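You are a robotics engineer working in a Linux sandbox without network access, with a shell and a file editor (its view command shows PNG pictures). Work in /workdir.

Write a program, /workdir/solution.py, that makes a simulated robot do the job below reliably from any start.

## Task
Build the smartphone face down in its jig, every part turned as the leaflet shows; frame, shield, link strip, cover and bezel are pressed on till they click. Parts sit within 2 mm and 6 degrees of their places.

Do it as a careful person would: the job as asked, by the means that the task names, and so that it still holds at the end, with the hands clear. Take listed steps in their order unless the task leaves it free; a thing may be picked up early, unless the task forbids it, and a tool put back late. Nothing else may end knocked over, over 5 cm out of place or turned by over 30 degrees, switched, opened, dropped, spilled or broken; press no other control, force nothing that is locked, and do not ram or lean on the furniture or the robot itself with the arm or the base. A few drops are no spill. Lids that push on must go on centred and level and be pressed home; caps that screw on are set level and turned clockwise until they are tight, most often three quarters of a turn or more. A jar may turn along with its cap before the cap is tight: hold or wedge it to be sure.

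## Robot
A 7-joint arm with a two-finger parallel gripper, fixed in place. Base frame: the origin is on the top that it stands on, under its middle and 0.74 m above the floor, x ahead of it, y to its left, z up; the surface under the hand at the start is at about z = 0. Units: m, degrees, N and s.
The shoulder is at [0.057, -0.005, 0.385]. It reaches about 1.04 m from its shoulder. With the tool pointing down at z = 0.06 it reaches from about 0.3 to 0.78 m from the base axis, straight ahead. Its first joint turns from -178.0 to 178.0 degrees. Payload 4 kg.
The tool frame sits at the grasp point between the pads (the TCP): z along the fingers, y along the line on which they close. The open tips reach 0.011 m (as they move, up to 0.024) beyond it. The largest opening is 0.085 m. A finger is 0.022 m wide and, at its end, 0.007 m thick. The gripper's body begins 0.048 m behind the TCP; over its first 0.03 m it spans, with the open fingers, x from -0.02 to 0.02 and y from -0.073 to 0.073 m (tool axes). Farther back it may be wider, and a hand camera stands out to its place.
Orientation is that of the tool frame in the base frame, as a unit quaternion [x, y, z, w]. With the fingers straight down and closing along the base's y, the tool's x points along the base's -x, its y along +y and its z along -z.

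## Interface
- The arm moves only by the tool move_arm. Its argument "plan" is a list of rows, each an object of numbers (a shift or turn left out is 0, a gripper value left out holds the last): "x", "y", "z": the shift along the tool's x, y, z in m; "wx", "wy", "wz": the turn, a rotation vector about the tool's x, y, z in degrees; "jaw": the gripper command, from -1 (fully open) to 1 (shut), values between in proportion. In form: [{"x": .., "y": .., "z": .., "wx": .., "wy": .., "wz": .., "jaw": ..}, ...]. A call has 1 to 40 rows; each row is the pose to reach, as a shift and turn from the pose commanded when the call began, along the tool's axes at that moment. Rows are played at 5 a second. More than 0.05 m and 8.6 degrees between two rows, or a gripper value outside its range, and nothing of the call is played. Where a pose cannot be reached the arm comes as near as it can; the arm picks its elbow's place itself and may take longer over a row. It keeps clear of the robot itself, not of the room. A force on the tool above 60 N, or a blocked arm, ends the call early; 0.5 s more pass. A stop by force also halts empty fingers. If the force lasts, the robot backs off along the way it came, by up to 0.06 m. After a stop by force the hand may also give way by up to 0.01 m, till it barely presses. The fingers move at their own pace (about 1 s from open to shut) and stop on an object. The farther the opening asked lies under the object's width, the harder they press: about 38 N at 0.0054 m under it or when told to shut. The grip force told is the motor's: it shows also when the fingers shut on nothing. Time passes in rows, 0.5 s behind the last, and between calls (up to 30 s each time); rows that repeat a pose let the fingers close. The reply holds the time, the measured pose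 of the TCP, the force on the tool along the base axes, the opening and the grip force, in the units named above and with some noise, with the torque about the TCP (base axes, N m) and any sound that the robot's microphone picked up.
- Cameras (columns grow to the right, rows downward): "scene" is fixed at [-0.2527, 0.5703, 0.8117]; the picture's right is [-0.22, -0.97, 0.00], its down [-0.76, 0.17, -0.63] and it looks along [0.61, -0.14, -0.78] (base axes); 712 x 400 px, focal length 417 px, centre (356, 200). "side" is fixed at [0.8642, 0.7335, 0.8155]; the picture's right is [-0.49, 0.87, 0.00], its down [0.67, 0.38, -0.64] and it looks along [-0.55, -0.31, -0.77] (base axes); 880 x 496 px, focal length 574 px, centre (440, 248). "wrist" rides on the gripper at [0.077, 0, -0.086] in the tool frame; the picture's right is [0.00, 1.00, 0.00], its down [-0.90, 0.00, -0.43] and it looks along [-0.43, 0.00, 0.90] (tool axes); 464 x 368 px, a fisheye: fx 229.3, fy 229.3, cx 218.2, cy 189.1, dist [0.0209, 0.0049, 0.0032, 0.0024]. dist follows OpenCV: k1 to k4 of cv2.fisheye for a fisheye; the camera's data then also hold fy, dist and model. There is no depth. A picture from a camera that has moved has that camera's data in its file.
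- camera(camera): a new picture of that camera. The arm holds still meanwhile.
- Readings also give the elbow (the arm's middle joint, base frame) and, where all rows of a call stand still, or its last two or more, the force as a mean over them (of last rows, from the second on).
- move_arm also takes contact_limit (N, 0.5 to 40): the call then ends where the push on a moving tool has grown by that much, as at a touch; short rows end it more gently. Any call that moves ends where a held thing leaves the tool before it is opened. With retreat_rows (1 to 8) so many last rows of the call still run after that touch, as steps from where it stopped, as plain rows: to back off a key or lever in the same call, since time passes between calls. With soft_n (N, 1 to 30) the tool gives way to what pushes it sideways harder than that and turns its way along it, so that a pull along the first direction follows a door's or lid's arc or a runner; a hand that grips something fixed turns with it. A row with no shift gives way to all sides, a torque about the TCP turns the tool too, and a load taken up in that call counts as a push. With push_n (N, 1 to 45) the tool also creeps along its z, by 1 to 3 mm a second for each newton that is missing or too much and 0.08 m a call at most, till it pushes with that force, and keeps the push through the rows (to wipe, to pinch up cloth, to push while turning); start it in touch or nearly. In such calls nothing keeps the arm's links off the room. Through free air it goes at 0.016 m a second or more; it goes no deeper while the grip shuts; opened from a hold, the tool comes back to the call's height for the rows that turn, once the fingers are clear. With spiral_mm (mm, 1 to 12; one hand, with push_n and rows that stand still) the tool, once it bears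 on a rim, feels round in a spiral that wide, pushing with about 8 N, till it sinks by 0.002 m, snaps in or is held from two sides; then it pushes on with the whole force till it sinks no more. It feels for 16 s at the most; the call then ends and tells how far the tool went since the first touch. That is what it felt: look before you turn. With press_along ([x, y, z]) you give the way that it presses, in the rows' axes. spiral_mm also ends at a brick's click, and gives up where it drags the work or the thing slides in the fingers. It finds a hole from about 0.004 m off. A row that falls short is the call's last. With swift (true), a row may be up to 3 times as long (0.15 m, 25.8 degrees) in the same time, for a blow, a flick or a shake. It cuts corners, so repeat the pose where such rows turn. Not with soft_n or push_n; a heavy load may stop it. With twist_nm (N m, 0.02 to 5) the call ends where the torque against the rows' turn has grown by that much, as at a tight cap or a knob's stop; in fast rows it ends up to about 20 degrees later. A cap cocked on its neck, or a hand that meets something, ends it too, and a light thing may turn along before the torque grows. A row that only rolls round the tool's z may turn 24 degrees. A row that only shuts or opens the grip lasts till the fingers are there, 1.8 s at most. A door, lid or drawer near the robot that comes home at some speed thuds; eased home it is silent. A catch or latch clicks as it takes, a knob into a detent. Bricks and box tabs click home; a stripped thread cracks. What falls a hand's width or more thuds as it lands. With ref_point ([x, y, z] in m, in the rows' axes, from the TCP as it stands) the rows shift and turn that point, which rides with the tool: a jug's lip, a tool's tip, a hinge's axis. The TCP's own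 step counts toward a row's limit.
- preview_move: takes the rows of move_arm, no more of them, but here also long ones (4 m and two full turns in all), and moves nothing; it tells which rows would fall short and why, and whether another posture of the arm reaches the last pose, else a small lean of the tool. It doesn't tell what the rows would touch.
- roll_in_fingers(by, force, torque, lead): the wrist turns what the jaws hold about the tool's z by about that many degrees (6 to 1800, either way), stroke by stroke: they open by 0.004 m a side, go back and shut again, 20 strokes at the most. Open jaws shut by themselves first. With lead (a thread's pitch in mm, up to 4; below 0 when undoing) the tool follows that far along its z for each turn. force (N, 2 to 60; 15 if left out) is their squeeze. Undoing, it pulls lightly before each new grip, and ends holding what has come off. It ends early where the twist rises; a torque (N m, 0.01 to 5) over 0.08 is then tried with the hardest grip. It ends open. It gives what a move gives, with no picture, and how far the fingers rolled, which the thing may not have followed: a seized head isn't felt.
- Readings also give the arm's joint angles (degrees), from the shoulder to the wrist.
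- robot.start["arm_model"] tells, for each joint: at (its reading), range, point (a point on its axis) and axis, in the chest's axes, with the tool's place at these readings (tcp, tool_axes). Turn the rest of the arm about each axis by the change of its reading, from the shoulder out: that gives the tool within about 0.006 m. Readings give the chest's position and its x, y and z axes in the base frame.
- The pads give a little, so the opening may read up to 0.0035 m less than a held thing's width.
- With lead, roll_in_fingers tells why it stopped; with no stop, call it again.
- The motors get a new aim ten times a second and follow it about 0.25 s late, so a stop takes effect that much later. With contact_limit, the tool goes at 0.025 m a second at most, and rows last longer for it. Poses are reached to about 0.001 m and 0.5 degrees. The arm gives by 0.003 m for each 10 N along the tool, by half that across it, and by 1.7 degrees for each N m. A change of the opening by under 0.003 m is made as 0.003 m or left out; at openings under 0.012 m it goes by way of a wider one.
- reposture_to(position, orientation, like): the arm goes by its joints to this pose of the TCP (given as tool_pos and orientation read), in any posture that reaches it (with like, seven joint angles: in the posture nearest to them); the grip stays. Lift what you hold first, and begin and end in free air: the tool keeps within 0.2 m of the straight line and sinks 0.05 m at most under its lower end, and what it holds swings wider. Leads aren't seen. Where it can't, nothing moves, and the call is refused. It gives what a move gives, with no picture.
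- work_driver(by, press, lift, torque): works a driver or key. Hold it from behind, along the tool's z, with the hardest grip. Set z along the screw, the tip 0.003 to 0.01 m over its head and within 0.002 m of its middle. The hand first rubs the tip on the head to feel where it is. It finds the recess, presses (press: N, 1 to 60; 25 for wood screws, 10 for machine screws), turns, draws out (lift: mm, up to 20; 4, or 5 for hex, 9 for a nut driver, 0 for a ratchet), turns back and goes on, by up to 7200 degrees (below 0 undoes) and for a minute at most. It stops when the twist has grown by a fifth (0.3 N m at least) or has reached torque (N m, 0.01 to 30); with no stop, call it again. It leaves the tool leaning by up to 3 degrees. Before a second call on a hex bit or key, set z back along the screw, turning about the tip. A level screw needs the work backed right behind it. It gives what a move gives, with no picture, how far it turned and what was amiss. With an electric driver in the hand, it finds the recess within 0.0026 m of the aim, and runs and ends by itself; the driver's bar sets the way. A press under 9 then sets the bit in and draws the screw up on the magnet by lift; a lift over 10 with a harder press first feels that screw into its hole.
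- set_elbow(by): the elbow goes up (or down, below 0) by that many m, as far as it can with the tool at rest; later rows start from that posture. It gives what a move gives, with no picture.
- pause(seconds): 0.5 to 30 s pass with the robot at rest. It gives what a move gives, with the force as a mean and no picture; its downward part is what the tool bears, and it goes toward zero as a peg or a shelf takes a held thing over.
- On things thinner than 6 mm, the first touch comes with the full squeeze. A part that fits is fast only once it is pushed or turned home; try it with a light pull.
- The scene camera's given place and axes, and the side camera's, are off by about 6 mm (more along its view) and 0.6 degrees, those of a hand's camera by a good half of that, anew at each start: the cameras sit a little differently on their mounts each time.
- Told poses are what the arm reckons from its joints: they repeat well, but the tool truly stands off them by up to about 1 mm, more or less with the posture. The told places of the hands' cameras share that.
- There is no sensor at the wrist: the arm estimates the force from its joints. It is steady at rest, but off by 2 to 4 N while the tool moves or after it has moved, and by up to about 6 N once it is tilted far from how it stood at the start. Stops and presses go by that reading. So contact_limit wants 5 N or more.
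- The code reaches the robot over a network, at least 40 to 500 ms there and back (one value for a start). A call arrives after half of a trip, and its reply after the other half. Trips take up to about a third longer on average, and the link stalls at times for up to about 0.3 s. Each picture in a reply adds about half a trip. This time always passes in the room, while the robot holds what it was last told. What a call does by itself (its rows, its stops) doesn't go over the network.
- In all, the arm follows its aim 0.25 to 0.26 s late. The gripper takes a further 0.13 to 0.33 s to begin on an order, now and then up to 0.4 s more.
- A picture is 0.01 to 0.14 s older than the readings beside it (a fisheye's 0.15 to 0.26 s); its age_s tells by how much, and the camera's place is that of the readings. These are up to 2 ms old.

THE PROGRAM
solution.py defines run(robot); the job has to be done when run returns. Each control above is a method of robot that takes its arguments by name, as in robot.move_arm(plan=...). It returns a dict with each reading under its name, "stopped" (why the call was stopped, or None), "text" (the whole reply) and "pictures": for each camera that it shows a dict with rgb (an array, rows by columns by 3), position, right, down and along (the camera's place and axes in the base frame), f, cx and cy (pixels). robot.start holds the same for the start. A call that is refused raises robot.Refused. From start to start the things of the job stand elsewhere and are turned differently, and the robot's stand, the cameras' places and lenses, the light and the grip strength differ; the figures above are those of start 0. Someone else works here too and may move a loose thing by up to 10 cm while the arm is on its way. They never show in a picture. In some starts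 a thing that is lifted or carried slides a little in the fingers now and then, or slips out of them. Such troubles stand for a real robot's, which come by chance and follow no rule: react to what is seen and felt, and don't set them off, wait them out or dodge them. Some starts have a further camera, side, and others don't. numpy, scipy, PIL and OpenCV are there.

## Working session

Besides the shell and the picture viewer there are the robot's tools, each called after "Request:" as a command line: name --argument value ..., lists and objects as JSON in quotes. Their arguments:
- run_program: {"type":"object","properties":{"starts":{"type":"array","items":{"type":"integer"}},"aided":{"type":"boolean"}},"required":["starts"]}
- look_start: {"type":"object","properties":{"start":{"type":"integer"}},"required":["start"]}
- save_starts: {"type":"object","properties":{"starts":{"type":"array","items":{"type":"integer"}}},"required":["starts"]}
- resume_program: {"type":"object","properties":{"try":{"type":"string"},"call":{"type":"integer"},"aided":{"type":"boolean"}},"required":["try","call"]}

Start 0 reads:
t: 0.0
tool_pos: [0.456, 0.0895, 0.3506]
orientation: [0.001, 1.0, 0.0, 0.001]
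force: [0.0, 0.0, 0.0]
moment: [0.0, 0.0, 0.0]
width: 0.0853
gripper_force: 0.1
joint angles: [-30.7, 30.1, -65.7, 96.3, 28.7, 72.4, 138.8]
elbow: [0.2332, -0.113, 0.752]
chest position: [0.0001, 0.0001, 0.3846]
chest axes: [[1.0, 0.0, 0.0], [0.0, 1.0, 0.0], [0.0, 0.0, 1.0]]
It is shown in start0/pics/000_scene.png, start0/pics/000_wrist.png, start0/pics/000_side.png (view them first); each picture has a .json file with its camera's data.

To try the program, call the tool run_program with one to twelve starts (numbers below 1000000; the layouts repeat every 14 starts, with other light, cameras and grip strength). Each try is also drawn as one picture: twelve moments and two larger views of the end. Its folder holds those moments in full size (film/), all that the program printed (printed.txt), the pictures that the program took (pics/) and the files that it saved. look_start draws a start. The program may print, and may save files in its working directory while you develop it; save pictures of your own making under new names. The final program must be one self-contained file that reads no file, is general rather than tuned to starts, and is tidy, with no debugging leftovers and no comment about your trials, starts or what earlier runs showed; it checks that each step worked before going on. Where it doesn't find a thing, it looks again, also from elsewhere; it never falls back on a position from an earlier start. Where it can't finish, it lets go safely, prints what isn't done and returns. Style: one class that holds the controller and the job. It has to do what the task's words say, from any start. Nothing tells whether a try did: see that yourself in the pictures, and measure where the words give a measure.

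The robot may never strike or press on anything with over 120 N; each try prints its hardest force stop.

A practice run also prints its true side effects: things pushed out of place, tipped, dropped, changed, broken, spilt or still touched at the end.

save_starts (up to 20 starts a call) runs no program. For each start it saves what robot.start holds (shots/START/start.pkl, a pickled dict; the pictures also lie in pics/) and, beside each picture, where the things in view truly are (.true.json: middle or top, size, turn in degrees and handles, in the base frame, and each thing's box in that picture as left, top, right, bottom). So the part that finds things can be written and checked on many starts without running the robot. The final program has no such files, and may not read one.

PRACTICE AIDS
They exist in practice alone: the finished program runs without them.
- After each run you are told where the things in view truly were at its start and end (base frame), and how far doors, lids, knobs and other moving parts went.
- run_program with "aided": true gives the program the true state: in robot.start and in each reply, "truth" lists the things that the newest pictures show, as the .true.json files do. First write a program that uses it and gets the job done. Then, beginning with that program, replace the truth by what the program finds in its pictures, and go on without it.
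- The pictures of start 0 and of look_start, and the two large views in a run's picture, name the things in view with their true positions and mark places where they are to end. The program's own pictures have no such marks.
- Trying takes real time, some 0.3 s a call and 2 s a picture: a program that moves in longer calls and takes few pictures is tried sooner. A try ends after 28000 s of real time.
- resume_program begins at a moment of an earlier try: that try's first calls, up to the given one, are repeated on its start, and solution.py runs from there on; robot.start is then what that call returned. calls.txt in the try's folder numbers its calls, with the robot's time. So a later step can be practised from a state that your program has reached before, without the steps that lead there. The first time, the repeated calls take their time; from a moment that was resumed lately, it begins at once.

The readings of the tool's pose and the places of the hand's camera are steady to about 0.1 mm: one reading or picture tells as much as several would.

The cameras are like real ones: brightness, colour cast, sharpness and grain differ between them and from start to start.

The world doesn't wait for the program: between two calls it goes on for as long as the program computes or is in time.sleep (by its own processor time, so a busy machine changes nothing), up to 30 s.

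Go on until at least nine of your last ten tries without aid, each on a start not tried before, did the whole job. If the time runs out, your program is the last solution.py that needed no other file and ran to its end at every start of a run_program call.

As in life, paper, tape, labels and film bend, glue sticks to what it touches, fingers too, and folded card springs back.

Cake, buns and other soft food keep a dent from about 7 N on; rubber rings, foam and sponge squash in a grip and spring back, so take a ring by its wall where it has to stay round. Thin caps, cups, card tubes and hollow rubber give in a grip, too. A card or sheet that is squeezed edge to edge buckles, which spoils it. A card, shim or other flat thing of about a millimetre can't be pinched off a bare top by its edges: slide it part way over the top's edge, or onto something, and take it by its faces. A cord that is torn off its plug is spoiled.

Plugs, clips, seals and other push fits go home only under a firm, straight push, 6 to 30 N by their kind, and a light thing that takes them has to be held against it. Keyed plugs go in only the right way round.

```bash
cd /workdir; ls -laR . | head -50; cat start0/pics/*.json; nproc; free -g; python3 -c "import cv2, scipy, numpy, sys; print(cv2.__version__, scipy.__version__, numpy.__version__, sys.version)"
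```

```text
.:
total 16
drwxr-xr-x  4 agent agent 4096 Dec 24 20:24 .
drwxr-xr-x 22 root  root  4096 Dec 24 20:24 ..
drwxr-xr-x  2 agent agent 4096 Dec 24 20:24 pics
drwxr-xr-x  3 agent agent 4096 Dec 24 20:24 start0

./pics:
total 8
drwxr-xr-x 2 agent agent 4096 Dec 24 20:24 .
drwxr-xr-x 4 agent agent 4096 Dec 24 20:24 ..

./start0:
total 12
drwxr-xr-x 3 agent agent 4096 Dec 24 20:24 .
drwxr-xr-x 4 agent agent 4096 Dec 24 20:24 ..
drwxr-xr-x 2 agent agent 4096 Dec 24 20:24 pics

./start0/pics:
total 1348
drwxr-xr-x 2 agent agent   4096 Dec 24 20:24 .
drwxr-xr-x 3 agent agent   4096 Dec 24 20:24 ..
-rw-r--r-- 1 agent agent    200 Jan  1  1970 000_scene.json
-rw-r--r-- 1 agent agent 472435 Jan  1  1970 000_scene.png
-rw-r--r-- 1 agent agent    197 Jan  1  1970 000_side.json
-rw-r--r-- 1 agent agent 622746 Jan  1  1970 000_side.png
-rw-r--r-- 1 agent agent    270 Jan  1  1970 000_wrist.json
-rw-r--r-- 1 agent agent 254669 Jan  1  1970 000_wrist.png
{"position": [-0.2527, 0.5703, 0.8117], "right": [-0.2238, -0.9746, 0.0], "down": [-0.7583, 0.1741, -0.6282], "along": [0.6122, -0.1406, -0.7781], "f": 417.4, "cx": 356.0, "cy": 200.0, "age_s": 0.086}{"position": [0.8642, 0.7335, 0.8155], "right": [-0.4929, 0.8701, 0.0], "down": [0.6711, 0.3801, -0.6365], "along": [-0.5538, -0.3137, -0.7713], "f": 573.5, "cx": 440.0, "cy": 248.0, "age_s": 0.08}{"position": [0.3785, 0.0894, 0.4369], "right": [0.0033, 1.0, 0.0029], "down": [0.9017, -0.0042, 0.4323], "along": [0.4323, 0.0011, -0.9017], "f": 229.3, "cx": 218.2, "cy": 189.1, "fy": 229.3, "dist": [0.0209, 0.0049, 0.0032, 0.0024], "model": "fisheye", "age_s": 0.209}2
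               total        used        free      shared  buff/cache   available
Mem:               3           0           3           0           0           3
Swap:              0           0           0
4.12.0 1.16.1 2.3.5 3.13.15 (main, Aug  5 2026, 12:25:43) [GCC 15.3.0]
```

View /workdir/start0/pics/000_scene.png

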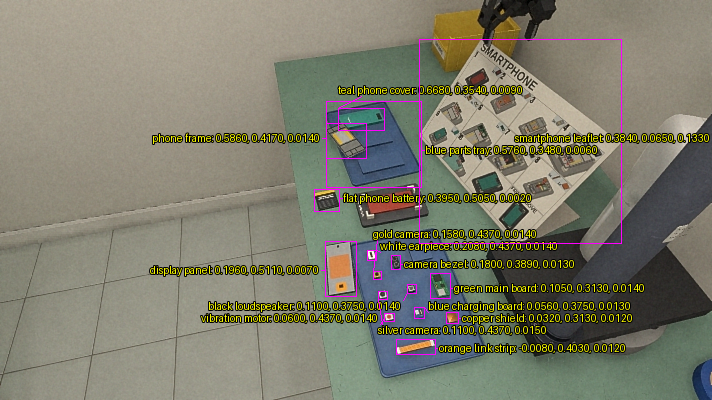

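View /workdir/start0/pics/000_wrist.png

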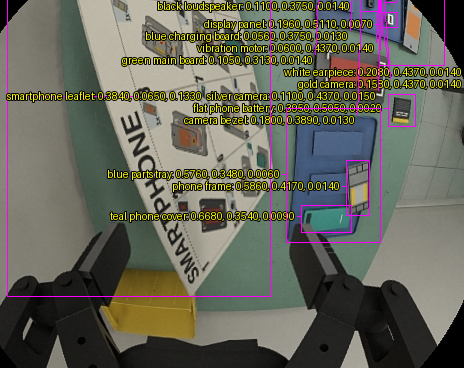

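View /workdir/start0/pics/000_side.png

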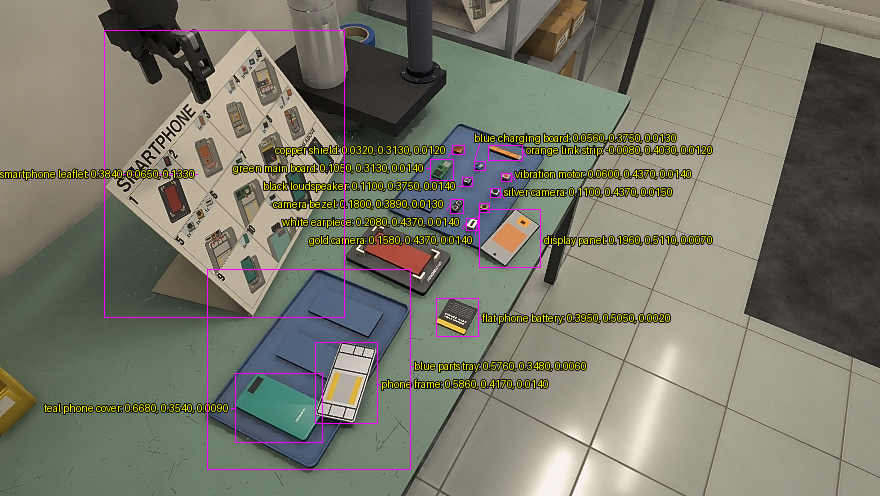

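Request:
save_starts --starts '[0,1,2,3,4,5,6,7,8,9,10,11,12,13]'

```text
shots/0: start.pkl, pics/000_scene.true.json, pics/000_wrist.true.json, pics/000_side.true.json
shots/1: start.pkl, pics/000_scene.true.json, pics/000_wrist.true.json, pics/000_side.true.json
shots/2: start.pkl, pics/000_scene.true.json, pics/000_wrist.true.json, pics/000_side.true.json
shots/3: start.pkl, pics/000_scene.true.json, pics/000_wrist.true.json, pics/000_side.true.json
shots/4: start.pkl, pics/000_scene.true.json, pics/000_wrist.true.json, pics/000_side.true.json
shots/5: start.pkl, pics/000_scene.true.json, pics/000_wrist.true.json, pics/000_side.true.json
shots/6: start.pkl, pics/000_scene.true.json, pics/000_wrist.true.json, pics/000_side.true.json
shots/7: start.pkl, pics/000_scene.true.json, pics/000_wrist.true.json, pics/000_side.true.json
shots/8: start.pkl, pics/000_scene.true.json, pics/000_wrist.true.json, pics/000_side.true.json
shots/9: start.pkl, pics/000_scene.true.json, pics/000_wrist.true.json, pics/000_side.true.json
shots/10: start.pkl, pics/000_scene.true.json, pics/000_wrist.true.json, pics/000_side.true.json
shots/11: start.pkl, pics/000_scene.true.json, pics/000_wrist.true.json, pics/000_side.true.json
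shots/12: start.pkl, pics/000_scene.true.json, pics/000_wrist.true.json, pics/000_side.true.json
shots/13: start.pkl, pics/000_scene.true.json, pics/000_wrist.true.json, pics/000_side.true.json
```

```bash
cd /workdir; ls -la shots/0 shots/0/pics; cat shots/0/pics/000_scene.true.json; echo; python3 -c "
import pickle
d=pickle.load(open('shots/0/start.pkl','rb'))
for k,v in d.items():
    if k!='pictures': print(k,':',v)
for k,v in d['pictures'].items():
    print(k,{a:(b if a!='rgb' else b.shape) for a,b in v.items()})
"
```

```text
shots/0:
total 2632
drwxr-xr-x  3 agent agent    4096 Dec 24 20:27 .
drwxr-xr-x 16 agent agent    4096 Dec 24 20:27 ..
drwxr-xr-x  2 agent agent    4096 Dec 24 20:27 pics
-rw-r--r--  1 agent agent 2679243 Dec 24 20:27 start.pkl

shots/0/pics:
total 1332
drwxr-xr-x 2 agent agent   4096 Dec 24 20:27 .
drwxr-xr-x 3 agent agent   4096 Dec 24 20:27 ..
-rw-r--r-- 1 agent agent    200 Jan  1  1970 000_scene.json
-rw-r--r-- 1 agent agent 474453 Jan  1  1970 000_scene.png
-rw-r--r-- 1 agent agent   2838 Jan  1  1970 000_scene.true.json
-rw-r--r-- 1 agent agent    197 Jan  1  1970 000_side.json
-rw-r--r-- 1 agent agent 613207 Jan  1  1970 000_side.png
-rw-r--r-- 1 agent agent   2838 Jan  1  1970 000_side.true.json
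-rw-r--r-- 1 agent agent    270 Jan  1  1970 000_wrist.json
-rw-r--r-- 1 agent agent 240248 Jan  1  1970 000_wrist.png
-rw-r--r-- 1 agent agent   2771 Jan  1  1970 000_wrist.true.json
{"time_s": 0.0, "things": [{"name": "display panel", "centre": [0.196, 0.511, 0.007], "size": [0.06, 0.126, 0.003], "yaw": -97.0, "tilt": 10, "foot_top_z": [0.0, 0.015], "box": [325, 241, 356, 296]}, {"name": "black loudspeaker", "centre": [0.11, 0.375, 0.014], "size": [0.015, 0.015, 0.006], "yaw": 180.0, "tilt": 0, "foot_top_z": [0.011, 0.017], "box": [407, 284, 416, 293]}, {"name": "blue charging board", "centre": [0.056, 0.375, 0.013], "size": [0.02, 0.015, 0.005], "yaw": 180.0, "tilt": 0, "foot_top_z": [0.011, 0.016], "box": [414, 307, 424, 318]}, {"name": "vibration motor", "centre": [0.06, 0.437, 0.014], "size": [0.013, 0.015, 0.006], "yaw": 180.0, "tilt": 0, "foot_top_z": [0.011, 0.017], "box": [384, 313, 394, 321]}, {"name": "green main board", "centre": [0.105, 0.313, 0.014], "size": [0.052, 0.026, 0.006], "yaw": 180.0, "tilt": 0, "foot_top_z": [0.011, 0.017], "box": [430, 273, 450, 298]}, {"name": "white earpiece", "centre": [0.208, 0.437, 0.014], "size": [0.021, 0.015, 0.006], "yaw": 180.0, "tilt": 0, "foot_top_z": [0.011, 0.017], "box": [367, 250, 376, 260]}, {"name": "gold camera", "centre": [0.158, 0.437, 0.014], "size": [0.013, 0.015, 0.007], "yaw": 180.0, "tilt": 0, "foot_top_z": [0.011, 0.018], "box": [373, 271, 381, 279]}, {"name": "silver camera", "centre": [0.11, 0.437, 0.015], "size": [0.015, 0.015, 0.007], "yaw": 180.0, "tilt": 0, "foot_top_z": [0.011, 0.018], "box": [378, 291, 387, 299]}, {"name": "flat phone battery", "centre": [0.395, 0.505, 0.002], "size": [0.052, 0.055, 0.005], "yaw": -87.0, "tilt": 0, "foot_top_z": [0.0, 0.005], "box": [314, 189, 339, 211]}, {"name":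 "phone frame", "centre": [0.586, 0.417, 0.014], "size": [0.06, 0.126, 0.005], "yaw": 108.0, "tilt": 2, "foot_top_z": [0.01, 0.019], "box": [326, 123, 366, 158]}, {"name": "copper shield", "centre": [0.032, 0.313, 0.012], "size": [0.019, 0.02, 0.003], "yaw": 180.0, "tilt": 0, "foot_top_z": [0.011, 0.014], "box": [446, 312, 458, 323]}, {"name": "orange link strip", "centre": [-0.008, 0.403, 0.012], "size": [0.012, 0.074, 0.002], "yaw": 180.0, "tilt": 0, "foot_top_z": [0.011, 0.013], "box": [396, 339, 435, 354]}, {"name": "teal phone cover", "centre": [0.668, 0.354, 0.009], "size": [0.06, 0.126, 0.011], "yaw": -176.0, "tilt": 0, "foot_top_z": [0.004, 0.015], "box": [338, 108, 384, 130]}, {"name": "camera bezel", "centre": [0.18, 0.389, 0.013], "size": [0.03, 0.014, 0.004], "yaw": 180.0, "tilt": 0, "foot_top_z": [0.011, 0.015], "box": [391, 255, 400, 269]}, {"name": "smartphone leaflet", "centre": [0.384, 0.065, 0.133], "size": [0.42, 0.193, 0.265], "yaw": -166.0, "tilt": 0, "foot_top_z": [0.0, 0.265], "box": [419, 39, 621, 243]}, {"name": "blue parts tray", "centre": [0.576, 0.348, 0.006], "size": [0.3, 0.19, 0.011], "yaw": -176.0, "tilt": 0, "foot_top_z": [0.0, 0.011], "box": [326, 101, 421, 187]}]}
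stopped : None
text : t: 0.0
tool_pos: [0.456, 0.0895, 0.3506]
orientation: [0.001, 1.0, 0.0, 0.001]
force: [0.0, 0.0, 0.0]
moment: [0.0, 0.0, 0.0]
width: 0.0853
gripper_force: 0.1
joint angles: [-30.7, 30.1, -65.7, 96.3, 28.7, 72.4, 138.8]
elbow: [0.2332, -0.113, 0.752]
chest position: [0.0001, 0.0001, 0.3846]
chest axes: [[1.0, 0.0, 0.0], [0.0, 1.0, 0.0], [0.0, 0.0, 1.0]]
t : 0.0
tool_pos : [0.456, 0.0895, 0.3506]
orientation : [0.001, 1.0, 0.0, 0.001]
force : [0.0, 0.0, 0.0]
moment : [0.0, 0.0, 0.0]
width : 0.0853
gripper_force : 0.1
joint angles : [-30.7, 30.1, -65.7, 96.3, 28.7, 72.4, 138.8]
elbow : [0.2332, -0.113, 0.752]
chest position : [0.0001, 0.0001, 0.3846]
chest axes : [[1.0, 0.0, 0.0], [0.0, 1.0, 0.0], [0.0, 0.0, 1.0]]
arm_model : {'at': [-30.66, 30.12, -65.7, 96.28, 28.68, 72.44, 138.82], 'range': [[-175.0, 175.0], [-126.0, 126.0], [-175.0, 175.0], [2.0, 145.0], [-175.0, 175.0], [-117.0, 117.0], [-175.0, 175.0]], 'point': [[0.06, 0.0, -0.1283], [0.0573, -0.0046, 0.0], [0.1448, -0.0639, 0.182], [0.2326, -0.113, 0.3669], [0.3795, 0.0225, 0.3073], [0.4556, 0.0891, 0.2755], [0.4557, 0.0893, 0.1081]], 'axis': [[0.0, 0.0, 1.0], [0.51, 0.8602, 0.0], [-0.4316, 0.2559, -0.865], [-0.4683, 0.756, 0.4574], [-0.7191, -0.6269, 0.2999], [-0.6573, 0.7537, -0.0005], [-0.0017, -0.0009, 1.0]], 'slides': [False, False, False, False, False, False, False], 'tcp': [0.456, 0.0895, -0.034], 'tool_axes': [[-1.0, 0.0015, -0.0017], [0.0015, 1.0, 0.0009], [0.0017, 0.0009, -1.0]]}
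scene {'position': array([-0.2527,  0.5703,  0.8117]), 'right': array([-0.2238, -0.9746,  0.    ]), 'down': array([-0.7583,  0.1741, -0.6282]), 'along': array([ 0.6122, -0.1406, -0.7781]), 'f': 417.4, 'cx': 356.0, 'cy': 200.0, 'age_s': 0.086, 'rgb': (400, 712, 3)}
wrist {'position': array([0.3785, 0.0894, 0.4369]), 'right': array([0.0033, 1.    , 0.0029]), 'down': array([ 0.9017, -0.0042,  0.4323]), 'along': array([ 0.4323,  0.0011, -0.9017]), 'f': 229.3, 'cx': 218.2, 'cy': 189.1, 'fy': 229.3, 'dist': array([0.0209, 0.0049, 0.0032, 0.0024]), 'model': 'fisheye', 'age_s': 0.209, 'rgb': (368, 464, 3)}
side {'position': array([0.8642, 0.7335, 0.8155]), 'right': array([-0.4929,  0.8701,  0.    ]), 'down': array([ 0.6711,  0.3801, -0.6365]), 'along': array([-0.5538, -0.3137, -0.7713]), 'f': 573.5, 'cx': 440.0, 'cy': 248.0, 'age_s': 0.08, 'rgb': (496, 880, 3)}
```

```bash
cd /workdir; mkdir -p tmp; python3 -c "
import pickle,json,cv2,numpy as np
for s in range(14):
    d=pickle.load(open(f'shots/{s}/start.pkl','rb'))
    print('START',s,d['tool_pos'],d['orientation'],d['joint angles'],d['chest position'], {k:(v['rgb'].shape,v['f'],np.round(v['position'],2).tolist()) for k,v in d['pictures'].items()})
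    T={}
    for c in ['scene','wrist','side']:
        for t in json.load(open(f'shots/{s}/pics/000_{c}.true.json'))['things']: T[t['name']]=t
    for n in sorted(T):
        t=T[n]; print('   ',n.ljust(24),t['centre'],t['size'],t['yaw'],t['tilt'],t['foot_top_z'])
"
```

```text
START 0 [0.456, 0.0895, 0.3506] [0.001, 1.0, 0.0, 0.001] [-30.7, 30.1, -65.7, 96.3, 28.7, 72.4, 138.8] [0.0001, 0.0001, 0.3846] {'scene': ((400, 712, 3), 417.4, [-0.25, 0.57, 0.81]), 'wrist': ((368, 464, 3), 229.3, [0.38, 0.09, 0.44]), 'side': ((496, 880, 3), 573.5, [0.86, 0.73, 0.82])}
    black loudspeaker        [0.11, 0.375, 0.014] [0.015, 0.015, 0.006] 180.0 0 [0.011, 0.017]
    blue charging board      [0.056, 0.375, 0.013] [0.02, 0.015, 0.005] 180.0 0 [0.011, 0.016]
    blue parts tray          [0.576, 0.348, 0.006] [0.3, 0.19, 0.011] -176.0 0 [0.0, 0.011]
    camera bezel             [0.18, 0.389, 0.013] [0.03, 0.014, 0.004] 180.0 0 [0.011, 0.015]
    copper shield            [0.032, 0.313, 0.012] [0.019, 0.02, 0.003] 180.0 0 [0.011, 0.014]
    display panel            [0.196, 0.511, 0.007] [0.06, 0.126, 0.003] -97.0 10 [0.0, 0.015]
    flat phone battery       [0.395, 0.505, 0.002] [0.052, 0.055, 0.005] -87.0 0 [0.0, 0.005]
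    gold camera              [0.158, 0.437, 0.014] [0.013, 0.015, 0.007] 180.0 0 [0.011, 0.018]
    green main board         [0.105, 0.313, 0.014] [0.052, 0.026, 0.006] 180.0 0 [0.011, 0.017]
    orange link strip        [-0.008, 0.403, 0.012] [0.012, 0.074, 0.002] 180.0 0 [0.011, 0.013]
    phone frame              [0.586, 0.417, 0.014] [0.06, 0.126, 0.005] 108.0 2 [0.01, 0.019]
    silver camera            [0.11, 0.437, 0.015] [0.015, 0.015, 0.007] 180.0 0 [0.011, 0.018]
    smartphone leaflet       [0.384, 0.065, 0.133] [0.42, 0.193, 0.265] -166.0 0 [0.0, 0.265]
    teal phone cover         [0.668, 0.354, 0.009] [0.06, 0.126, 0.011] -176.0 0 [0.004, 0.015]
    vibration motor          [0.06, 0.437, 0.014] [0.013, 0.015, 0.006] 180.0 0 [0.011, 0.017]
    white earpiece           [0.208, 0.437, 0.014] [0.021, 0.015, 0.006] 180.0 0 [0.011, 0.017]
START 1 [0.2751, 0.3374, 0.2572] [0.0, 1.0, 0.0, 0.0] [49.4, 23.4, -10.6, 107.9, 5.5, 49.3, 117.2] [-0.0001, 0.0001, 0.3849] {'scene': ((400, 712, 3), 456.1, [0.05, 0.8, 0.83]), 'wrist': ((368, 464, 3), 229.3, [0.2, 0.34, 0.34]), 'side': ((496, 880, 3), 504.8, [0.98, 0.59, 0.83])}
    black loudspeaker        [0.21, 0.325, 0.014] [0.015, 0.015, 0.006] -180.0 0 [0.011, 0.017]
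    blue charging board      [0.156, 0.325, 0.013] [0.02, 0.015, 0.005] -180.0 0 [0.011, 0.016]
    blue parts tray          [0.2, 0.325, 0.007] [0.3, 0.21, 0.014] -180.0 0 [0.0, 0.014]
    camera bezel             [0.28, 0.339, 0.013] [0.03, 0.014, 0.004] -180.0 0 [0.011, 0.015]
    copper shield            [0.132, 0.263, 0.012] [0.019, 0.02, 0.003] -180.0 0 [0.011, 0.014]
    display panel            [0.569, 0.312, 0.013] [0.06, 0.126, 0.003] 28.0 0 [0.011, 0.014]
    flat phone battery       [0.116, 0.445, 0.01] [0.052, 0.055, 0.005] -111.0 13 [0.0, 0.02]
    gold camera              [0.258, 0.387, 0.014] [0.013, 0.015, 0.007] -180.0 0 [0.011, 0.018]
    green main board         [0.205, 0.263, 0.014] [0.052, 0.026, 0.006] -180.0 0 [0.011, 0.017]
    orange link strip        [0.092, 0.353, 0.012] [0.012, 0.074, 0.002] -180.0 0 [0.011, 0.013]
    phone frame              [0.754, 0.4, 0.016] [0.06, 0.126, 0.005] -25.0 0 [0.013, 0.018]
    phone jig                [0.44, 0.305, 0.013] [0.1, 0.166, 0.026] 180.0 0 [0.0, 0.026]
    silver camera            [0.21, 0.387, 0.015] [0.015, 0.015, 0.007] -180.0 0 [0.011, 0.018]
    teal phone cover         [0.779, 0.384, 0.009] [0.06, 0.126, 0.011] -177.0 0 [0.004, 0.015]
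    vibration motor          [0.16, 0.387, 0.014] [0.013, 0.015, 0.006] -180.0 0 [0.011, 0.017]
    white earpiece           [0.308, 0.387, 0.014] [0.021, 0.015, 0.006] -180.0 0 [0.011, 0.017]
START 2 [0.5358, 0.0332, 0.2486] [0.0, 1.0, 0.0, 0.001] [-29.8, 46.2, -59.3, 92.7, 42.6, 66.3, 140.2] [0.0002, -0.0, 0.3849] {'scene': ((400, 712, 3), 512.5, [0.58, 0.73, 0.5]), 'wrist': ((368, 464, 3), 229.3, [0.46, 0.03, 0.33]), 'side': ((496, 880, 3), 509.1, [1.19, -0.17, 0.85])}
    black loudspeaker        [0.408, 0.052, 0.014] [0.015, 0.015, 0.006] 140.0 0 [0.011, 0.017]
    blue charging board      [0.366, 0.086, 0.013] [0.02, 0.015, 0.005] 140.0 0 [0.011, 0.016]
    blue parts tray          [0.4, 0.058, 0.007] [0.3, 0.21, 0.014] 140.0 0 [0.0, 0.014]
    camera bezel             [0.47, 0.018, 0.013] [0.03, 0.014, 0.004] 140.0 0 [0.011, 0.015]
    copper shield            [0.427, -0.025, 0.012] [0.019, 0.02, 0.003] -165.0 0 [0.011, 0.014]
    display panel            [0.704, -0.203, 0.013] [0.06, 0.126, 0.003] 104.0 0 [0.011, 0.014]
    flat phone battery       [0.438, 0.217, 0.002] [0.052, 0.055, 0.005] -156.0 0 [0.0, 0.005]
    gold camera              [0.484, 0.069, 0.014] [0.013, 0.015, 0.007] 140.0 0 [0.011, 0.018]
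    green main board         [0.364, 0.007, 0.014] [0.052, 0.026, 0.006] 140.0 0 [0.011, 0.017]
    orange link strip        [0.334, 0.148, 0.012] [0.012, 0.074, 0.002] 140.0 0 [0.011, 0.013]
    phone frame              [0.823, -0.282, 0.015] [0.06, 0.126, 0.005] 149.0 2 [0.011, 0.018]
    phone jig                [0.562, -0.131, 0.013] [0.1, 0.166, 0.026] 135.0 0 [0.0, 0.026]
    silver camera            [0.447, 0.1, 0.015] [0.015, 0.015, 0.007] 140.0 0 [0.011, 0.018]
    teal phone cover         [0.856, -0.34, 0.009] [0.06, 0.126, 0.011] 149.0 0 [0.004, 0.015]
    vibration motor          [0.408, 0.131, 0.014] [0.013, 0.015, 0.006] 140.0 0 [0.011, 0.017]
    white earpiece           [0.523, 0.037, 0.014] [0.021, 0.015, 0.006] 140.0 0 [0.011, 0.017]
START 3 [0.2858, -0.3233, 0.2856] [0.0, 1.0, 0.001, -0.001] [-53.5, 19.6, 2.4, 106.6, -1.0, 53.9, -123.7] [0.0, 0.0001, 0.3848] {'scene': ((400, 712, 3), 517.7, [0.42, 0.71, 0.47]), 'wrist': ((368, 464, 3), 229.3, [0.21, -0.32, 0.37]), 'side': ((496, 880, 3), 681.4, [0.38, 0.65, 1.13])}
    black loudspeaker        [0.343, 0.046, 0.014] [0.015, 0.015, 0.006] 135.0 0 [0.011, 0.017]
    blue charging board      [0.305, 0.084, 0.013] [0.02, 0.015, 0.005] 135.0 0 [0.011, 0.016]
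    camera bezel             [0.402, 0.007, 0.013] [0.03, 0.014, 0.004] 135.0 0 [0.011, 0.015]
    copper shield            [0.345, -0.033, 0.01] [0.019, 0.02, 0.003] -148.0 23 [0.004, 0.016]
    display panel            [0.68, -0.176, 0.013] [0.06, 0.126, 0.003] -79.0 0 [0.011, 0.014]
    flat phone battery       [0.558, 0.059, 0.002] [0.052, 0.055, 0.005] 177.0 0 [0.0, 0.005]
    gold camera              [0.421, 0.056, 0.014] [0.013, 0.015, 0.007] 135.0 0 [0.011, 0.018]
    green main board         [0.296, 0.006, 0.014] [0.052, 0.026, 0.006] 135.0 0 [0.011, 0.017]
    orange link strip        [0.279, 0.149, 0.012] [0.012, 0.074, 0.002] 135.0 0 [0.011, 0.013]
    phone frame              [0.762, -0.3, 0.016] [0.06, 0.126, 0.005] 130.0 3 [0.011, 0.021]
    phone jig                [0.491, -0.131, 0.013] [0.1, 0.166, 0.026] 135.0 0 [0.0, 0.026]
    silver camera            [0.387, 0.09, 0.015] [0.015, 0.015, 0.007] 135.0 0 [0.011, 0.018]
    smartphone leaflet       [0.264, -0.288, 0.133] [0.42, 0.193, 0.265] 126.0 0 [0.0, 0.265]
    teal phone cover         [0.775, -0.335, 0.009] [0.06, 0.126, 0.011] 148.0 0 [0.004, 0.015]
    vibration motor          [0.351, 0.125, 0.014] [0.013, 0.015, 0.006] 135.0 0 [0.011, 0.017]
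    white earpiece           [0.456, 0.021, 0.014] [0.021, 0.015, 0.006] 135.0 0 [0.011, 0.017]
START 4 [0.5419, -0.2274, 0.2689] [0.0, 1.0, 0.0, 0.0] [-8.1, 38.9, 30.4, 81.0, -20.4, 65.6, -138.7] [0.0, -0.0001, 0.3848] {'scene': ((400, 712, 3), 478.5, [0.04, 0.5, 0.4]), 'wrist': ((368, 464, 3), 229.3, [0.46, -0.23, 0.35]), 'side': ((496, 880, 3), 553.7, [0.53, 0.55, 0.77])}
    black loudspeaker        [0.414, 0.046, 0.014] [0.015, 0.015, 0.006] 135.0 0 [0.011, 0.017]
    blue charging board      [0.375, 0.084, 0.013] [0.02, 0.015, 0.005] 135.0 0 [0.011, 0.016]
    camera bezel             [0.473, 0.006, 0.013] [0.03, 0.014, 0.004] 135.0 0 [0.011, 0.015]
    copper shield            [0.315, 0.057, 0.012] [0.019, 0.02, 0.003] 135.0 0 [0.011, 0.014]
    display panel            [0.765, -0.184, 0.009] [0.06, 0.126, 0.003] -54.0 6 [0.0, 0.017]
    flat phone battery       [0.579, 0.072, 0.008] [0.052, 0.055, 0.005] -175.0 9 [0.0, 0.017]
    gold camera              [0.491, 0.056, 0.014] [0.013, 0.015, 0.007] 135.0 0 [0.011, 0.018]
    green main board         [0.366, 0.006, 0.014] [0.052, 0.026, 0.006] 135.0 0 [0.011, 0.017]
    orange link strip        [0.35, 0.149, 0.012] [0.012, 0.074, 0.002] 135.0 0 [0.011, 0.013]
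    phone frame              [0.726, -0.366, 0.013] [0.06, 0.126, 0.005] 101.0 0 [0.011, 0.016]
    phone jig                [0.562, -0.131, 0.013] [0.1, 0.166, 0.026] 135.0 0 [0.0, 0.026]
    silver camera            [0.457, 0.09, 0.015] [0.015, 0.015, 0.007] 135.0 0 [0.011, 0.018]
    smartphone leaflet       [0.332, -0.275, 0.133] [0.42, 0.193, 0.265] 143.0 0 [0.0, 0.265]
    teal phone cover         [0.809, -0.419, 0.009] [0.06, 0.126, 0.011] 134.0 0 [0.004, 0.015]
    vibration motor          [0.422, 0.125, 0.014] [0.013, 0.015, 0.006] 135.0 0 [0.011, 0.017]
    white earpiece           [0.527, 0.021, 0.014] [0.021, 0.015, 0.006] 135.0 0 [0.011, 0.017]
START 5 [0.5225, 0.0457, 0.2973] [-0.001, 1.0, 0.0, 0.0] [-30.1, 41.3, -61.7, 90.9, 37.9, 71.1, 141.6] [-0.0, 0.0, 0.3849] {'scene': ((400, 712, 3), 509.7, [0.23, 0.7, 0.41]), 'wrist': ((368, 464, 3), 229.3, [0.45, 0.05, 0.38]), 'side': ((496, 880, 3), 617.7, [1.32, 0.05, 0.72])}
    black loudspeaker        [0.412, 0.051, 0.014] [0.015, 0.015, 0.006] 137.0 0 [0.011, 0.017]
    blue charging board      [0.372, 0.088, 0.013] [0.02, 0.015, 0.005] 137.0 0 [0.011, 0.016]
    blue parts tray          [0.405, 0.058, 0.007] [0.3, 0.21, 0.014] 137.0 0 [0.0, 0.014]
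    camera bezel             [0.473, 0.014, 0.013] [0.03, 0.014, 0.004] 137.0 0 [0.011, 0.015]
    copper shield            [0.312, 0.059, 0.012] [0.019, 0.02, 0.003] 137.0 0 [0.011, 0.014]
    display panel            [0.869, -0.302, 0.015] [0.06, 0.126, 0.003] -179.0 0 [0.013, 0.016]
    flat phone battery       [0.395, 0.232, 0.01] [0.052, 0.055, 0.005] -79.0 12 [0.0, 0.02]
    gold camera              [0.489, 0.064, 0.014] [0.013, 0.015, 0.007] 137.0 0 [0.011, 0.018]
    green main board         [0.366, 0.009, 0.014] [0.052, 0.026, 0.006] 137.0 0 [0.011, 0.017]
    orange link strip        [0.344, 0.152, 0.012] [0.012, 0.074, 0.002] 137.0 0 [0.011, 0.013]
    phone frame              [0.728, -0.204, 0.013] [0.06, 0.126, 0.005] -57.0 0 [0.011, 0.016]
    phone jig                [0.562, -0.131, 0.013] [0.1, 0.166, 0.026] 135.0 0 [0.0, 0.026]
    silver camera            [0.454, 0.097, 0.015] [0.015, 0.015, 0.007] 137.0 0 [0.011, 0.018]
    teal phone cover         [0.853, -0.3, 0.009] [0.06, 0.126, 0.011] 156.0 0 [0.004, 0.015]
    vibration motor          [0.417, 0.131, 0.014] [0.013, 0.015, 0.006] 137.0 0 [0.011, 0.017]
    white earpiece           [0.526, 0.03, 0.014] [0.021, 0.015, 0.006] 137.0 0 [0.011, 0.017]
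START 6 [0.4007, 0.209, 0.2558] [0.0, 1.0, 0.0, 0.0] [13.7, 25.1, -24.1, 107.7, 13.1, 49.9, 135.6] [-0.0001, 0.0003, 0.3849] {'scene': ((400, 712, 3), 549.5, [-0.0, 1.02, 0.6]), 'wrist': ((368, 464, 3), 229.3, [0.32, 0.21, 0.34]), 'side': ((496, 880, 3), 555.2, [0.89, 0.7, 0.8])}
    black loudspeaker        [0.151, 0.326, 0.014] [0.015, 0.015, 0.006] 178.0 0 [0.011, 0.017]
    blue charging board      [0.097, 0.327, 0.013] [0.02, 0.015, 0.005] 178.0 0 [0.011, 0.016]
    camera bezel             [0.221, 0.337, 0.013] [0.03, 0.014, 0.004] 178.0 0 [0.011, 0.015]
    copper shield            [0.203, 0.269, 0.009] [0.019, 0.02, 0.003] 140.0 19 [0.004, 0.015]
    display panel            [0.451, 0.46, 0.008] [0.06, 0.126, 0.003] 61.0 6 [0.0, 0.016]
    flat phone battery       [0.347, 0.451, 0.002] [0.052, 0.055, 0.005] 58.0 0 [0.0, 0.005]
    gold camera              [0.201, 0.386, 0.014] [0.013, 0.015, 0.007] 178.0 0 [0.011, 0.018]
    green main board         [0.144, 0.264, 0.014] [0.052, 0.026, 0.006] 178.0 0 [0.011, 0.017]
    orange link strip        [0.034, 0.357, 0.012] [0.012, 0.074, 0.002] 178.0 0 [0.011, 0.013]
    phone frame              [0.599, 0.303, 0.013] [0.06, 0.126, 0.005] 90.0 0 [0.011, 0.016]
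    phone jig                [0.39, 0.305, 0.013] [0.1, 0.166, 0.026] 180.0 0 [0.0, 0.026]
    silver camera            [0.153, 0.388, 0.015] [0.015, 0.015, 0.007] 178.0 0 [0.011, 0.018]
    smartphone leaflet       [0.391, 0.018, 0.133] [0.42, 0.193, 0.265] 166.0 0 [0.0, 0.265]
    teal phone cover         [0.726, 0.336, 0.009] [0.06, 0.126, 0.011] -178.0 0 [0.004, 0.015]
    vibration motor          [0.103, 0.389, 0.014] [0.013, 0.015, 0.006] 178.0 0 [0.011, 0.017]
    white earpiece           [0.251, 0.385, 0.014] [0.021, 0.015, 0.006] 178.0 0 [0.011, 0.017]
START 7 [0.3109, 0.4026, 0.3004] [0.0, 1.0, 0.0, 0.0] [52.0, 28.3, -9.0, 89.8, 4.8, 62.2, 117.9] [-0.0, 0.0002, 0.3848] {'scene': ((400, 712, 3), 549.5, [-0.18, 1.01, 0.53]), 'wrist': ((368, 464, 3), 229.3, [0.24, 0.4, 0.39]), 'side': ((496, 880, 3), 632.7, [0.91, -0.16, 0.7])}
    black loudspeaker        [0.16, 0.325, 0.014] [0.015, 0.015, 0.006] 180.0 0 [0.011, 0.017]
    blue charging board      [0.106, 0.325, 0.013] [0.02, 0.015, 0.005] 180.0 0 [0.011, 0.016]
    blue parts tray          [0.15, 0.325, 0.007] [0.3, 0.21, 0.014] 180.0 0 [0.0, 0.014]
    camera bezel             [0.23, 0.339, 0.013] [0.03, 0.014, 0.004] 180.0 0 [0.011, 0.015]
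    copper shield            [0.082, 0.263, 0.012] [0.019, 0.02, 0.003] 180.0 0 [0.011, 0.014]
    display panel            [0.582, 0.227, 0.013] [0.06, 0.126, 0.003] 97.0 0 [0.011, 0.014]
    flat phone battery       [-0.017, 0.316, 0.01] [0.052, 0.055, 0.005] 154.0 12 [0.0, 0.02]
    gold camera              [0.208, 0.387, 0.014] [0.013, 0.015, 0.007] 180.0 0 [0.011, 0.018]
    green main board         [0.155, 0.263, 0.014] [0.052, 0.026, 0.006] 180.0 0 [0.011, 0.017]
    orange link strip        [0.042, 0.353, 0.012] [0.012, 0.074, 0.002] 180.0 0 [0.011, 0.013]
    phone frame              [0.669, 0.373, 0.014] [0.06, 0.126, 0.005] -56.0 2 [0.01, 0.018]
    phone jig                [0.39, 0.305, 0.013] [0.1, 0.166, 0.026] 180.0 0 [0.0, 0.026]
    silver camera            [0.16, 0.387, 0.015] [0.015, 0.015, 0.007] 180.0 0 [0.011, 0.018]
    teal phone cover         [0.762, 0.343, 0.009] [0.06, 0.126, 0.011] -172.0 0 [0.004, 0.015]
    vibration motor          [0.11, 0.387, 0.014] [0.013, 0.015, 0.006] 180.0 0 [0.011, 0.017]
    white earpiece           [0.258, 0.387, 0.014] [0.021, 0.015, 0.006] 180.0 0 [0.011, 0.017]
START 8 [0.4101, 0.3361, 0.3467] [0.0, 1.0, 0.0, 0.0] [38.2, 27.1, -8.6, 82.5, 4.2, 70.6, 132.7] [-0.0001, 0.0, 0.3848] {'scene': ((400, 712, 3), 549.5, [0.5, 0.89, 0.44]), 'wrist': ((368, 464, 3), 229.3, [0.33, 0.34, 0.43]), 'side': ((496, 880, 3), 527.1, [-0.03, 0.49, 0.68])}
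    black loudspeaker        [0.343, 0.187, 0.014] [0.015, 0.015, 0.006] 135.0 0 [0.011, 0.017]
    blue charging board      [0.305, 0.226, 0.013] [0.02, 0.015, 0.005] 135.0 0 [0.011, 0.016]
    blue parts tray          [0.336, 0.194, 0.007] [0.3, 0.21, 0.014] 135.0 0 [0.0, 0.014]
    camera bezel             [0.402, 0.148, 0.013] [0.03, 0.014, 0.004] 135.0 0 [0.011, 0.015]
    copper shield            [0.345, 0.113, 0.009] [0.019, 0.02, 0.003] 38.0 21 [0.004, 0.014]
    display panel            [0.681, 0.004, 0.011] [0.06, 0.126, 0.003] -42.0 9 [0.0, 0.023]
    flat phone battery       [0.512, -0.136, 0.009] [0.052, 0.055, 0.005] 44.0 15 [0.0, 0.018]
    gold camera              [0.421, 0.197, 0.014] [0.013, 0.015, 0.007] 135.0 0 [0.011, 0.018]
    green main board         [0.296, 0.147, 0.014] [0.052, 0.026, 0.006] 135.0 0 [0.011, 0.017]
    orange link strip        [0.279, 0.291, 0.012] [0.012, 0.074, 0.002] 135.0 0 [0.011, 0.013]
    phone frame              [0.764, -0.132, 0.015] [0.06, 0.126, 0.005] -40.0 3 [0.011, 0.019]
    silver camera            [0.387, 0.231, 0.015] [0.015, 0.015, 0.007] 135.0 0 [0.011, 0.018]
    teal phone cover         [0.762, -0.197, 0.009] [0.06, 0.126, 0.011] 140.0 0 [0.004, 0.015]
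    vibration motor          [0.351, 0.267, 0.014] [0.013, 0.015, 0.006] 135.0 0 [0.011, 0.017]
    white earpiece           [0.456, 0.162, 0.014] [0.021, 0.015, 0.006] 135.0 0 [0.011, 0.017]
START 9 [0.5396, -0.0701, 0.3312] [-0.001, 1.0, 0.0, 0.0] [22.2, 33.2, 50.6, 86.0, -26.2, 73.2, -148.5] [-0.0, 0.0002, 0.3849] {'scene': ((400, 712, 3), 549.5, [0.37, 0.83, 0.31]), 'wrist': ((368, 464, 3), 229.3, [0.46, -0.07, 0.42]), 'side': ((496, 880, 3), 527.9, [0.45, 0.51, 0.88])}
    black loudspeaker        [0.272, 0.117, 0.014] [0.015, 0.015, 0.006] 135.0 0 [0.011, 0.017]
    blue charging board      [0.234, 0.155, 0.013] [0.02, 0.015, 0.005] 135.0 0 [0.011, 0.016]
    blue parts tray          [0.625, -0.224, 0.006] [0.3, 0.19, 0.011] 140.0 0 [0.0, 0.011]
    camera bezel             [0.332, 0.077, 0.013] [0.03, 0.014, 0.004] 135.0 0 [0.011, 0.015]
    copper shield            [0.286, 0.046, 0.01] [0.019, 0.02, 0.003] 119.0 29 [0.004, 0.017]
    display panel            [0.756, -0.29, 0.013] [0.06, 0.126, 0.003] 27.0 5 [0.006, 0.02]
    flat phone battery       [0.445, 0.138, 0.002] [0.052, 0.055, 0.005] 139.0 0 [0.0, 0.005]
    gold camera              [0.35, 0.127, 0.014] [0.013, 0.015, 0.007] 135.0 0 [0.011, 0.018]
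    green main board         [0.225, 0.076, 0.014] [0.052, 0.026, 0.006] 135.0 0 [0.011, 0.017]
    orange link strip        [0.209, 0.22, 0.012] [0.012, 0.074, 0.002] 135.0 0 [0.011, 0.013]
    phone frame              [0.553, -0.247, 0.013] [0.06, 0.126, 0.005] -122.0 0 [0.011, 0.016]
    phone jig                [0.421, -0.06, 0.013] [0.1, 0.166, 0.026] 135.0 0 [0.0, 0.026]
    silver camera            [0.316, 0.161, 0.015] [0.015, 0.015, 0.007] 135.0 0 [0.011, 0.018]
    teal phone cover         [0.696, -0.283, 0.009] [0.06, 0.126, 0.011] 140.0 0 [0.004, 0.015]
    vibration motor          [0.281, 0.196, 0.014] [0.013, 0.015, 0.006] 135.0 0 [0.011, 0.017]
    white earpiece           [0.385, 0.091, 0.014] [0.021, 0.015, 0.006] 135.0 0 [0.011, 0.017]
START 10 [0.3906, -0.3773, 0.3054] [0.0, 1.0, 0.001, 0.0] [-46.7, 30.8, 3.7, 83.8, -2.1, 65.5, -129.3] [-0.0003, -0.0002, 0.3847] {'scene': ((400, 712, 3), 494.7, [0.39, 0.76, 0.49]), 'wrist': ((368, 464, 3), 229.3, [0.31, -0.38, 0.39]), 'side': ((496, 880, 3), 681.4, [0.53, 0.67, 1.18])}
    black loudspeaker        [0.344, 0.13, 0.014] [0.015, 0.015, 0.006] 134.0 0 [0.011, 0.017]
    blue charging board      [0.306, 0.169, 0.013] [0.02, 0.015, 0.005] 134.0 0 [0.011, 0.016]
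    camera bezel             [0.402, 0.089, 0.013] [0.03, 0.014, 0.004] 134.0 0 [0.011, 0.015]
    copper shield            [0.245, 0.143, 0.012] [0.019, 0.02, 0.003] 134.0 0 [0.011, 0.014]
    display panel            [0.639, -0.136, 0.013] [0.06, 0.126, 0.003] 143.0 0 [0.011, 0.014]
    flat phone battery       [0.431, 0.043, 0.011] [0.052, 0.055, 0.005] 23.0 8 [0.004, 0.019]
    gold camera              [0.422, 0.138, 0.014] [0.013, 0.015, 0.007] 134.0 0 [0.011, 0.018]
    green main board         [0.295, 0.091, 0.014] [0.052, 0.026, 0.006] 134.0 0 [0.011, 0.017]
    orange link strip        [0.282, 0.234, 0.012] [0.012, 0.074, 0.002] 134.0 0 [0.011, 0.013]
    phone frame              [0.736, -0.198, 0.015] [0.06, 0.126, 0.005] -114.0 2 [0.011, 0.019]
    phone jig                [0.491, -0.06, 0.013] [0.1, 0.166, 0.026] 135.0 0 [0.0, 0.026]
    silver camera            [0.388, 0.173, 0.015] [0.015, 0.015, 0.007] 134.0 0 [0.011, 0.018]
    smartphone leaflet       [0.293, -0.248, 0.133] [0.42, 0.193, 0.265] 125.0 0 [0.0, 0.265]
    teal phone cover         [0.787, -0.246, 0.009] [0.06, 0.126, 0.011] 143.0 0 [0.004, 0.015]
    vibration motor          [0.354, 0.209, 0.014] [0.013, 0.015, 0.006] 134.0 0 [0.011, 0.017]
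    white earpiece           [0.456, 0.102, 0.014] [0.021, 0.015, 0.006] 134.0 0 [0.011, 0.017]
START 11 [0.4593, 0.0214, 0.3502] [-0.001, 1.0, -0.001, 0.001] [-44.4, 35.6, -76.6, 97.3, 35.8, 76.3, 141.1] [0.0002, 0.0001, 0.3848] {'scene': ((400, 712, 3), 530.7, [0.6, 0.72, 0.66]), 'wrist': ((368, 464, 3), 229.3, [0.38, 0.02, 0.44]), 'side': ((496, 880, 3), 573.3, [1.28, -0.05, 0.64])}
    black loudspeaker        [0.336, 0.137, 0.014] [0.015, 0.015, 0.006] 131.0 0 [0.011, 0.017]
    blue charging board      [0.301, 0.177, 0.013] [0.02, 0.015, 0.005] 131.0 0 [0.011, 0.016]
    blue parts tray          [0.329, 0.144, 0.007] [0.3, 0.21, 0.014] 131.0 0 [0.0, 0.014]
    camera bezel             [0.4, 0.1, 0.013] [0.03, 0.014, 0.004] 128.0 27 [0.008, 0.019]
    copper shield            [0.392, 0.123, 0.009] [0.019, 0.02, 0.003] 34.0 26 [0.004, 0.015]
    display panel            [0.556, -0.193, 0.013] [0.06, 0.126, 0.003] -11.0 0 [0.011, 0.014]
    flat phone battery       [0.596, -0.094, 0.013] [0.052, 0.055, 0.005] 124.0 0 [0.011, 0.016]
    gold camera              [0.414, 0.141, 0.014] [0.013, 0.015, 0.007] 131.0 0 [0.011, 0.018]
    green main board         [0.286, 0.1, 0.014] [0.052, 0.026, 0.006] 131.0 0 [0.011, 0.017]
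    orange link strip        [0.28, 0.244, 0.012] [0.012, 0.074, 0.002] 131.0 0 [0.011, 0.013]
    phone frame              [0.723, -0.198, 0.015] [0.06, 0.126, 0.005] -45.0 2 [0.011, 0.018]
    phone jig                [0.491, -0.06, 0.013] [0.1, 0.166, 0.026] 135.0 0 [0.0, 0.026]
    silver camera            [0.383, 0.177, 0.015] [0.015, 0.015, 0.007] 131.0 0 [0.011, 0.018]
    teal phone cover         [0.782, -0.229, 0.009] [0.06, 0.126, 0.011] 148.0 0 [0.004, 0.015]
    vibration motor          [0.35, 0.215, 0.014] [0.013, 0.015, 0.006] 131.0 0 [0.011, 0.017]
    white earpiece           [0.447, 0.103, 0.014] [0.021, 0.015, 0.006] 131.0 0 [0.011, 0.017]
START 12 [0.3024, 0.3201, 0.2566] [0.0, 1.0, 0.0, 0.0] [46.8, 23.4, -7.9, 107.8, 4.1, 49.1, 123.3] [-0.0, -0.0, 0.3847] {'scene': ((400, 712, 3), 549.5, [-0.16, 0.92, 0.31]), 'wrist': ((368, 464, 3), 229.3, [0.22, 0.32, 0.34]), 'side': ((496, 880, 3), 681.4, [-0.23, 0.87, 1.0])}
    black loudspeaker        [0.251, 0.324, 0.014] [0.015, 0.015, 0.006] 178.0 0 [0.011, 0.017]
    blue charging board      [0.197, 0.326, 0.013] [0.02, 0.015, 0.005] 178.0 0 [0.011, 0.016]
    blue parts tray          [0.241, 0.324, 0.007] [0.3, 0.21, 0.014] 178.0 0 [0.0, 0.014]
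    camera bezel             [0.322, 0.336, 0.013] [0.03, 0.014, 0.004] 178.0 0 [0.011, 0.015]
    copper shield            [0.171, 0.264, 0.012] [0.019, 0.02, 0.003] 178.0 0 [0.011, 0.014]
    display panel            [0.629, 0.308, 0.013] [0.06, 0.126, 0.003] 178.0 0 [0.011, 0.014]
    flat phone battery       [0.579, 0.466, 0.002] [0.052, 0.055, 0.005] -73.0 0 [0.0, 0.005]
    gold camera              [0.301, 0.384, 0.014] [0.013, 0.015, 0.007] 178.0 0 [0.011, 0.018]
    green main board         [0.244, 0.262, 0.014] [0.052, 0.026, 0.006] 178.0 0 [0.011, 0.017]
    orange link strip        [0.134, 0.356, 0.012] [0.012, 0.074, 0.002] 178.0 0 [0.011, 0.013]
    phone frame              [0.727, 0.363, 0.013] [0.06, 0.126, 0.005] 129.0 0 [0.011, 0.016]
    phone jig                [0.49, 0.305, 0.013] [0.1, 0.166, 0.026] 180.0 0 [0.0, 0.026]
    silver camera            [0.253, 0.386, 0.015] [0.015, 0.015, 0.007] 178.0 0 [0.011, 0.018]
    teal phone cover         [0.814, 0.299, 0.009] [0.06, 0.126, 0.011] 177.0 0 [0.004, 0.015]
    vibration motor          [0.203, 0.388, 0.014] [0.013, 0.015, 0.006] 178.0 0 [0.011, 0.017]
    white earpiece           [0.351, 0.383, 0.014] [0.021, 0.015, 0.006] 178.0 0 [0.011, 0.017]
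START 13 [0.4434, 0.1696, 0.2601] [0.0, 1.0, 0.0, 0.001] [0.2, 28.8, -33.6, 103.5, 19.4, 53.4, 137.7] [0.0001, 0.0, 0.3848] {'scene': ((400, 712, 3), 549.5, [0.35, 0.72, 1.05]), 'wrist': ((368, 464, 3), 229.3, [0.37, 0.17, 0.35]), 'side': ((496, 880, 3), 522.3, [-0.33, 0.7, 0.69])}
    black loudspeaker        [0.193, 0.33, 0.014] [0.015, 0.015, 0.006] -180.0 0 [0.011, 0.017]
    blue charging board      [0.139, 0.33, 0.013] [0.02, 0.015, 0.005] -180.0 0 [0.011, 0.016]
    camera bezel             [0.263, 0.344, 0.013] [0.03, 0.014, 0.004] -180.0 0 [0.011, 0.015]
    copper shield            [0.123, 0.282, 0.01] [0.019, 0.02, 0.003] -52.0 28 [0.004, 0.016]
    display panel            [0.603, 0.403, 0.012] [0.06, 0.126, 0.003] 17.0 9 [0.0, 0.025]
    flat phone battery       [-0.026, 0.356, 0.002] [0.052, 0.055, 0.005] 132.0 0 [0.0, 0.005]
    gold camera              [0.241, 0.392, 0.014] [0.013, 0.015, 0.007] -180.0 0 [0.011, 0.018]
    green main board         [0.188, 0.268, 0.014] [0.052, 0.026, 0.006] -180.0 0 [0.011, 0.017]
    orange link strip        [0.075, 0.357, 0.012] [0.012, 0.074, 0.002] -180.0 0 [0.011, 0.013]
    phone frame              [0.749, 0.286, 0.015] [0.06, 0.126, 0.005] 155.0 2 [0.011, 0.019]
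    phone jig                [0.44, 0.305, 0.013] [0.1, 0.166, 0.026] 180.0 0 [0.0, 0.026]
    silver camera            [0.193, 0.392, 0.015] [0.015, 0.015, 0.007] -180.0 0 [0.011, 0.018]
    smartphone leaflet       [0.469, 0.026, 0.133] [0.42, 0.193, 0.265] -174.0 0 [0.0, 0.265]
    teal phone cover         [0.799, 0.321, 0.009] [0.06, 0.126, 0.011] -174.0 0 [0.004, 0.015]
    vibration motor          [0.143, 0.392, 0.014] [0.013, 0.015, 0.006] -180.0 0 [0.011, 0.017]
    white earpiece           [0.291, 0.392, 0.014] [0.021, 0.015, 0.006] -180.0 0 [0.011, 0.017]
```

```bash
cd /workdir; python3 -c "
import cv2,numpy as np
ims=[cv2.imread(f'shots/{s}/pics/000_scene.png') for s in range(14)]
ims=[cv2.resize(i,(712,400)) for i in ims]
for k in range(2):
    a=ims[k*8:k*8+8]
    while len(a)<8:a.append(a[0]*0)
    cv2.imwrite(f'tmp/m{k}.png',np.vstack([np.hstack(a[i:i+2]) for i in range(0,8,2)]))
"
```

```text
(no output)
```

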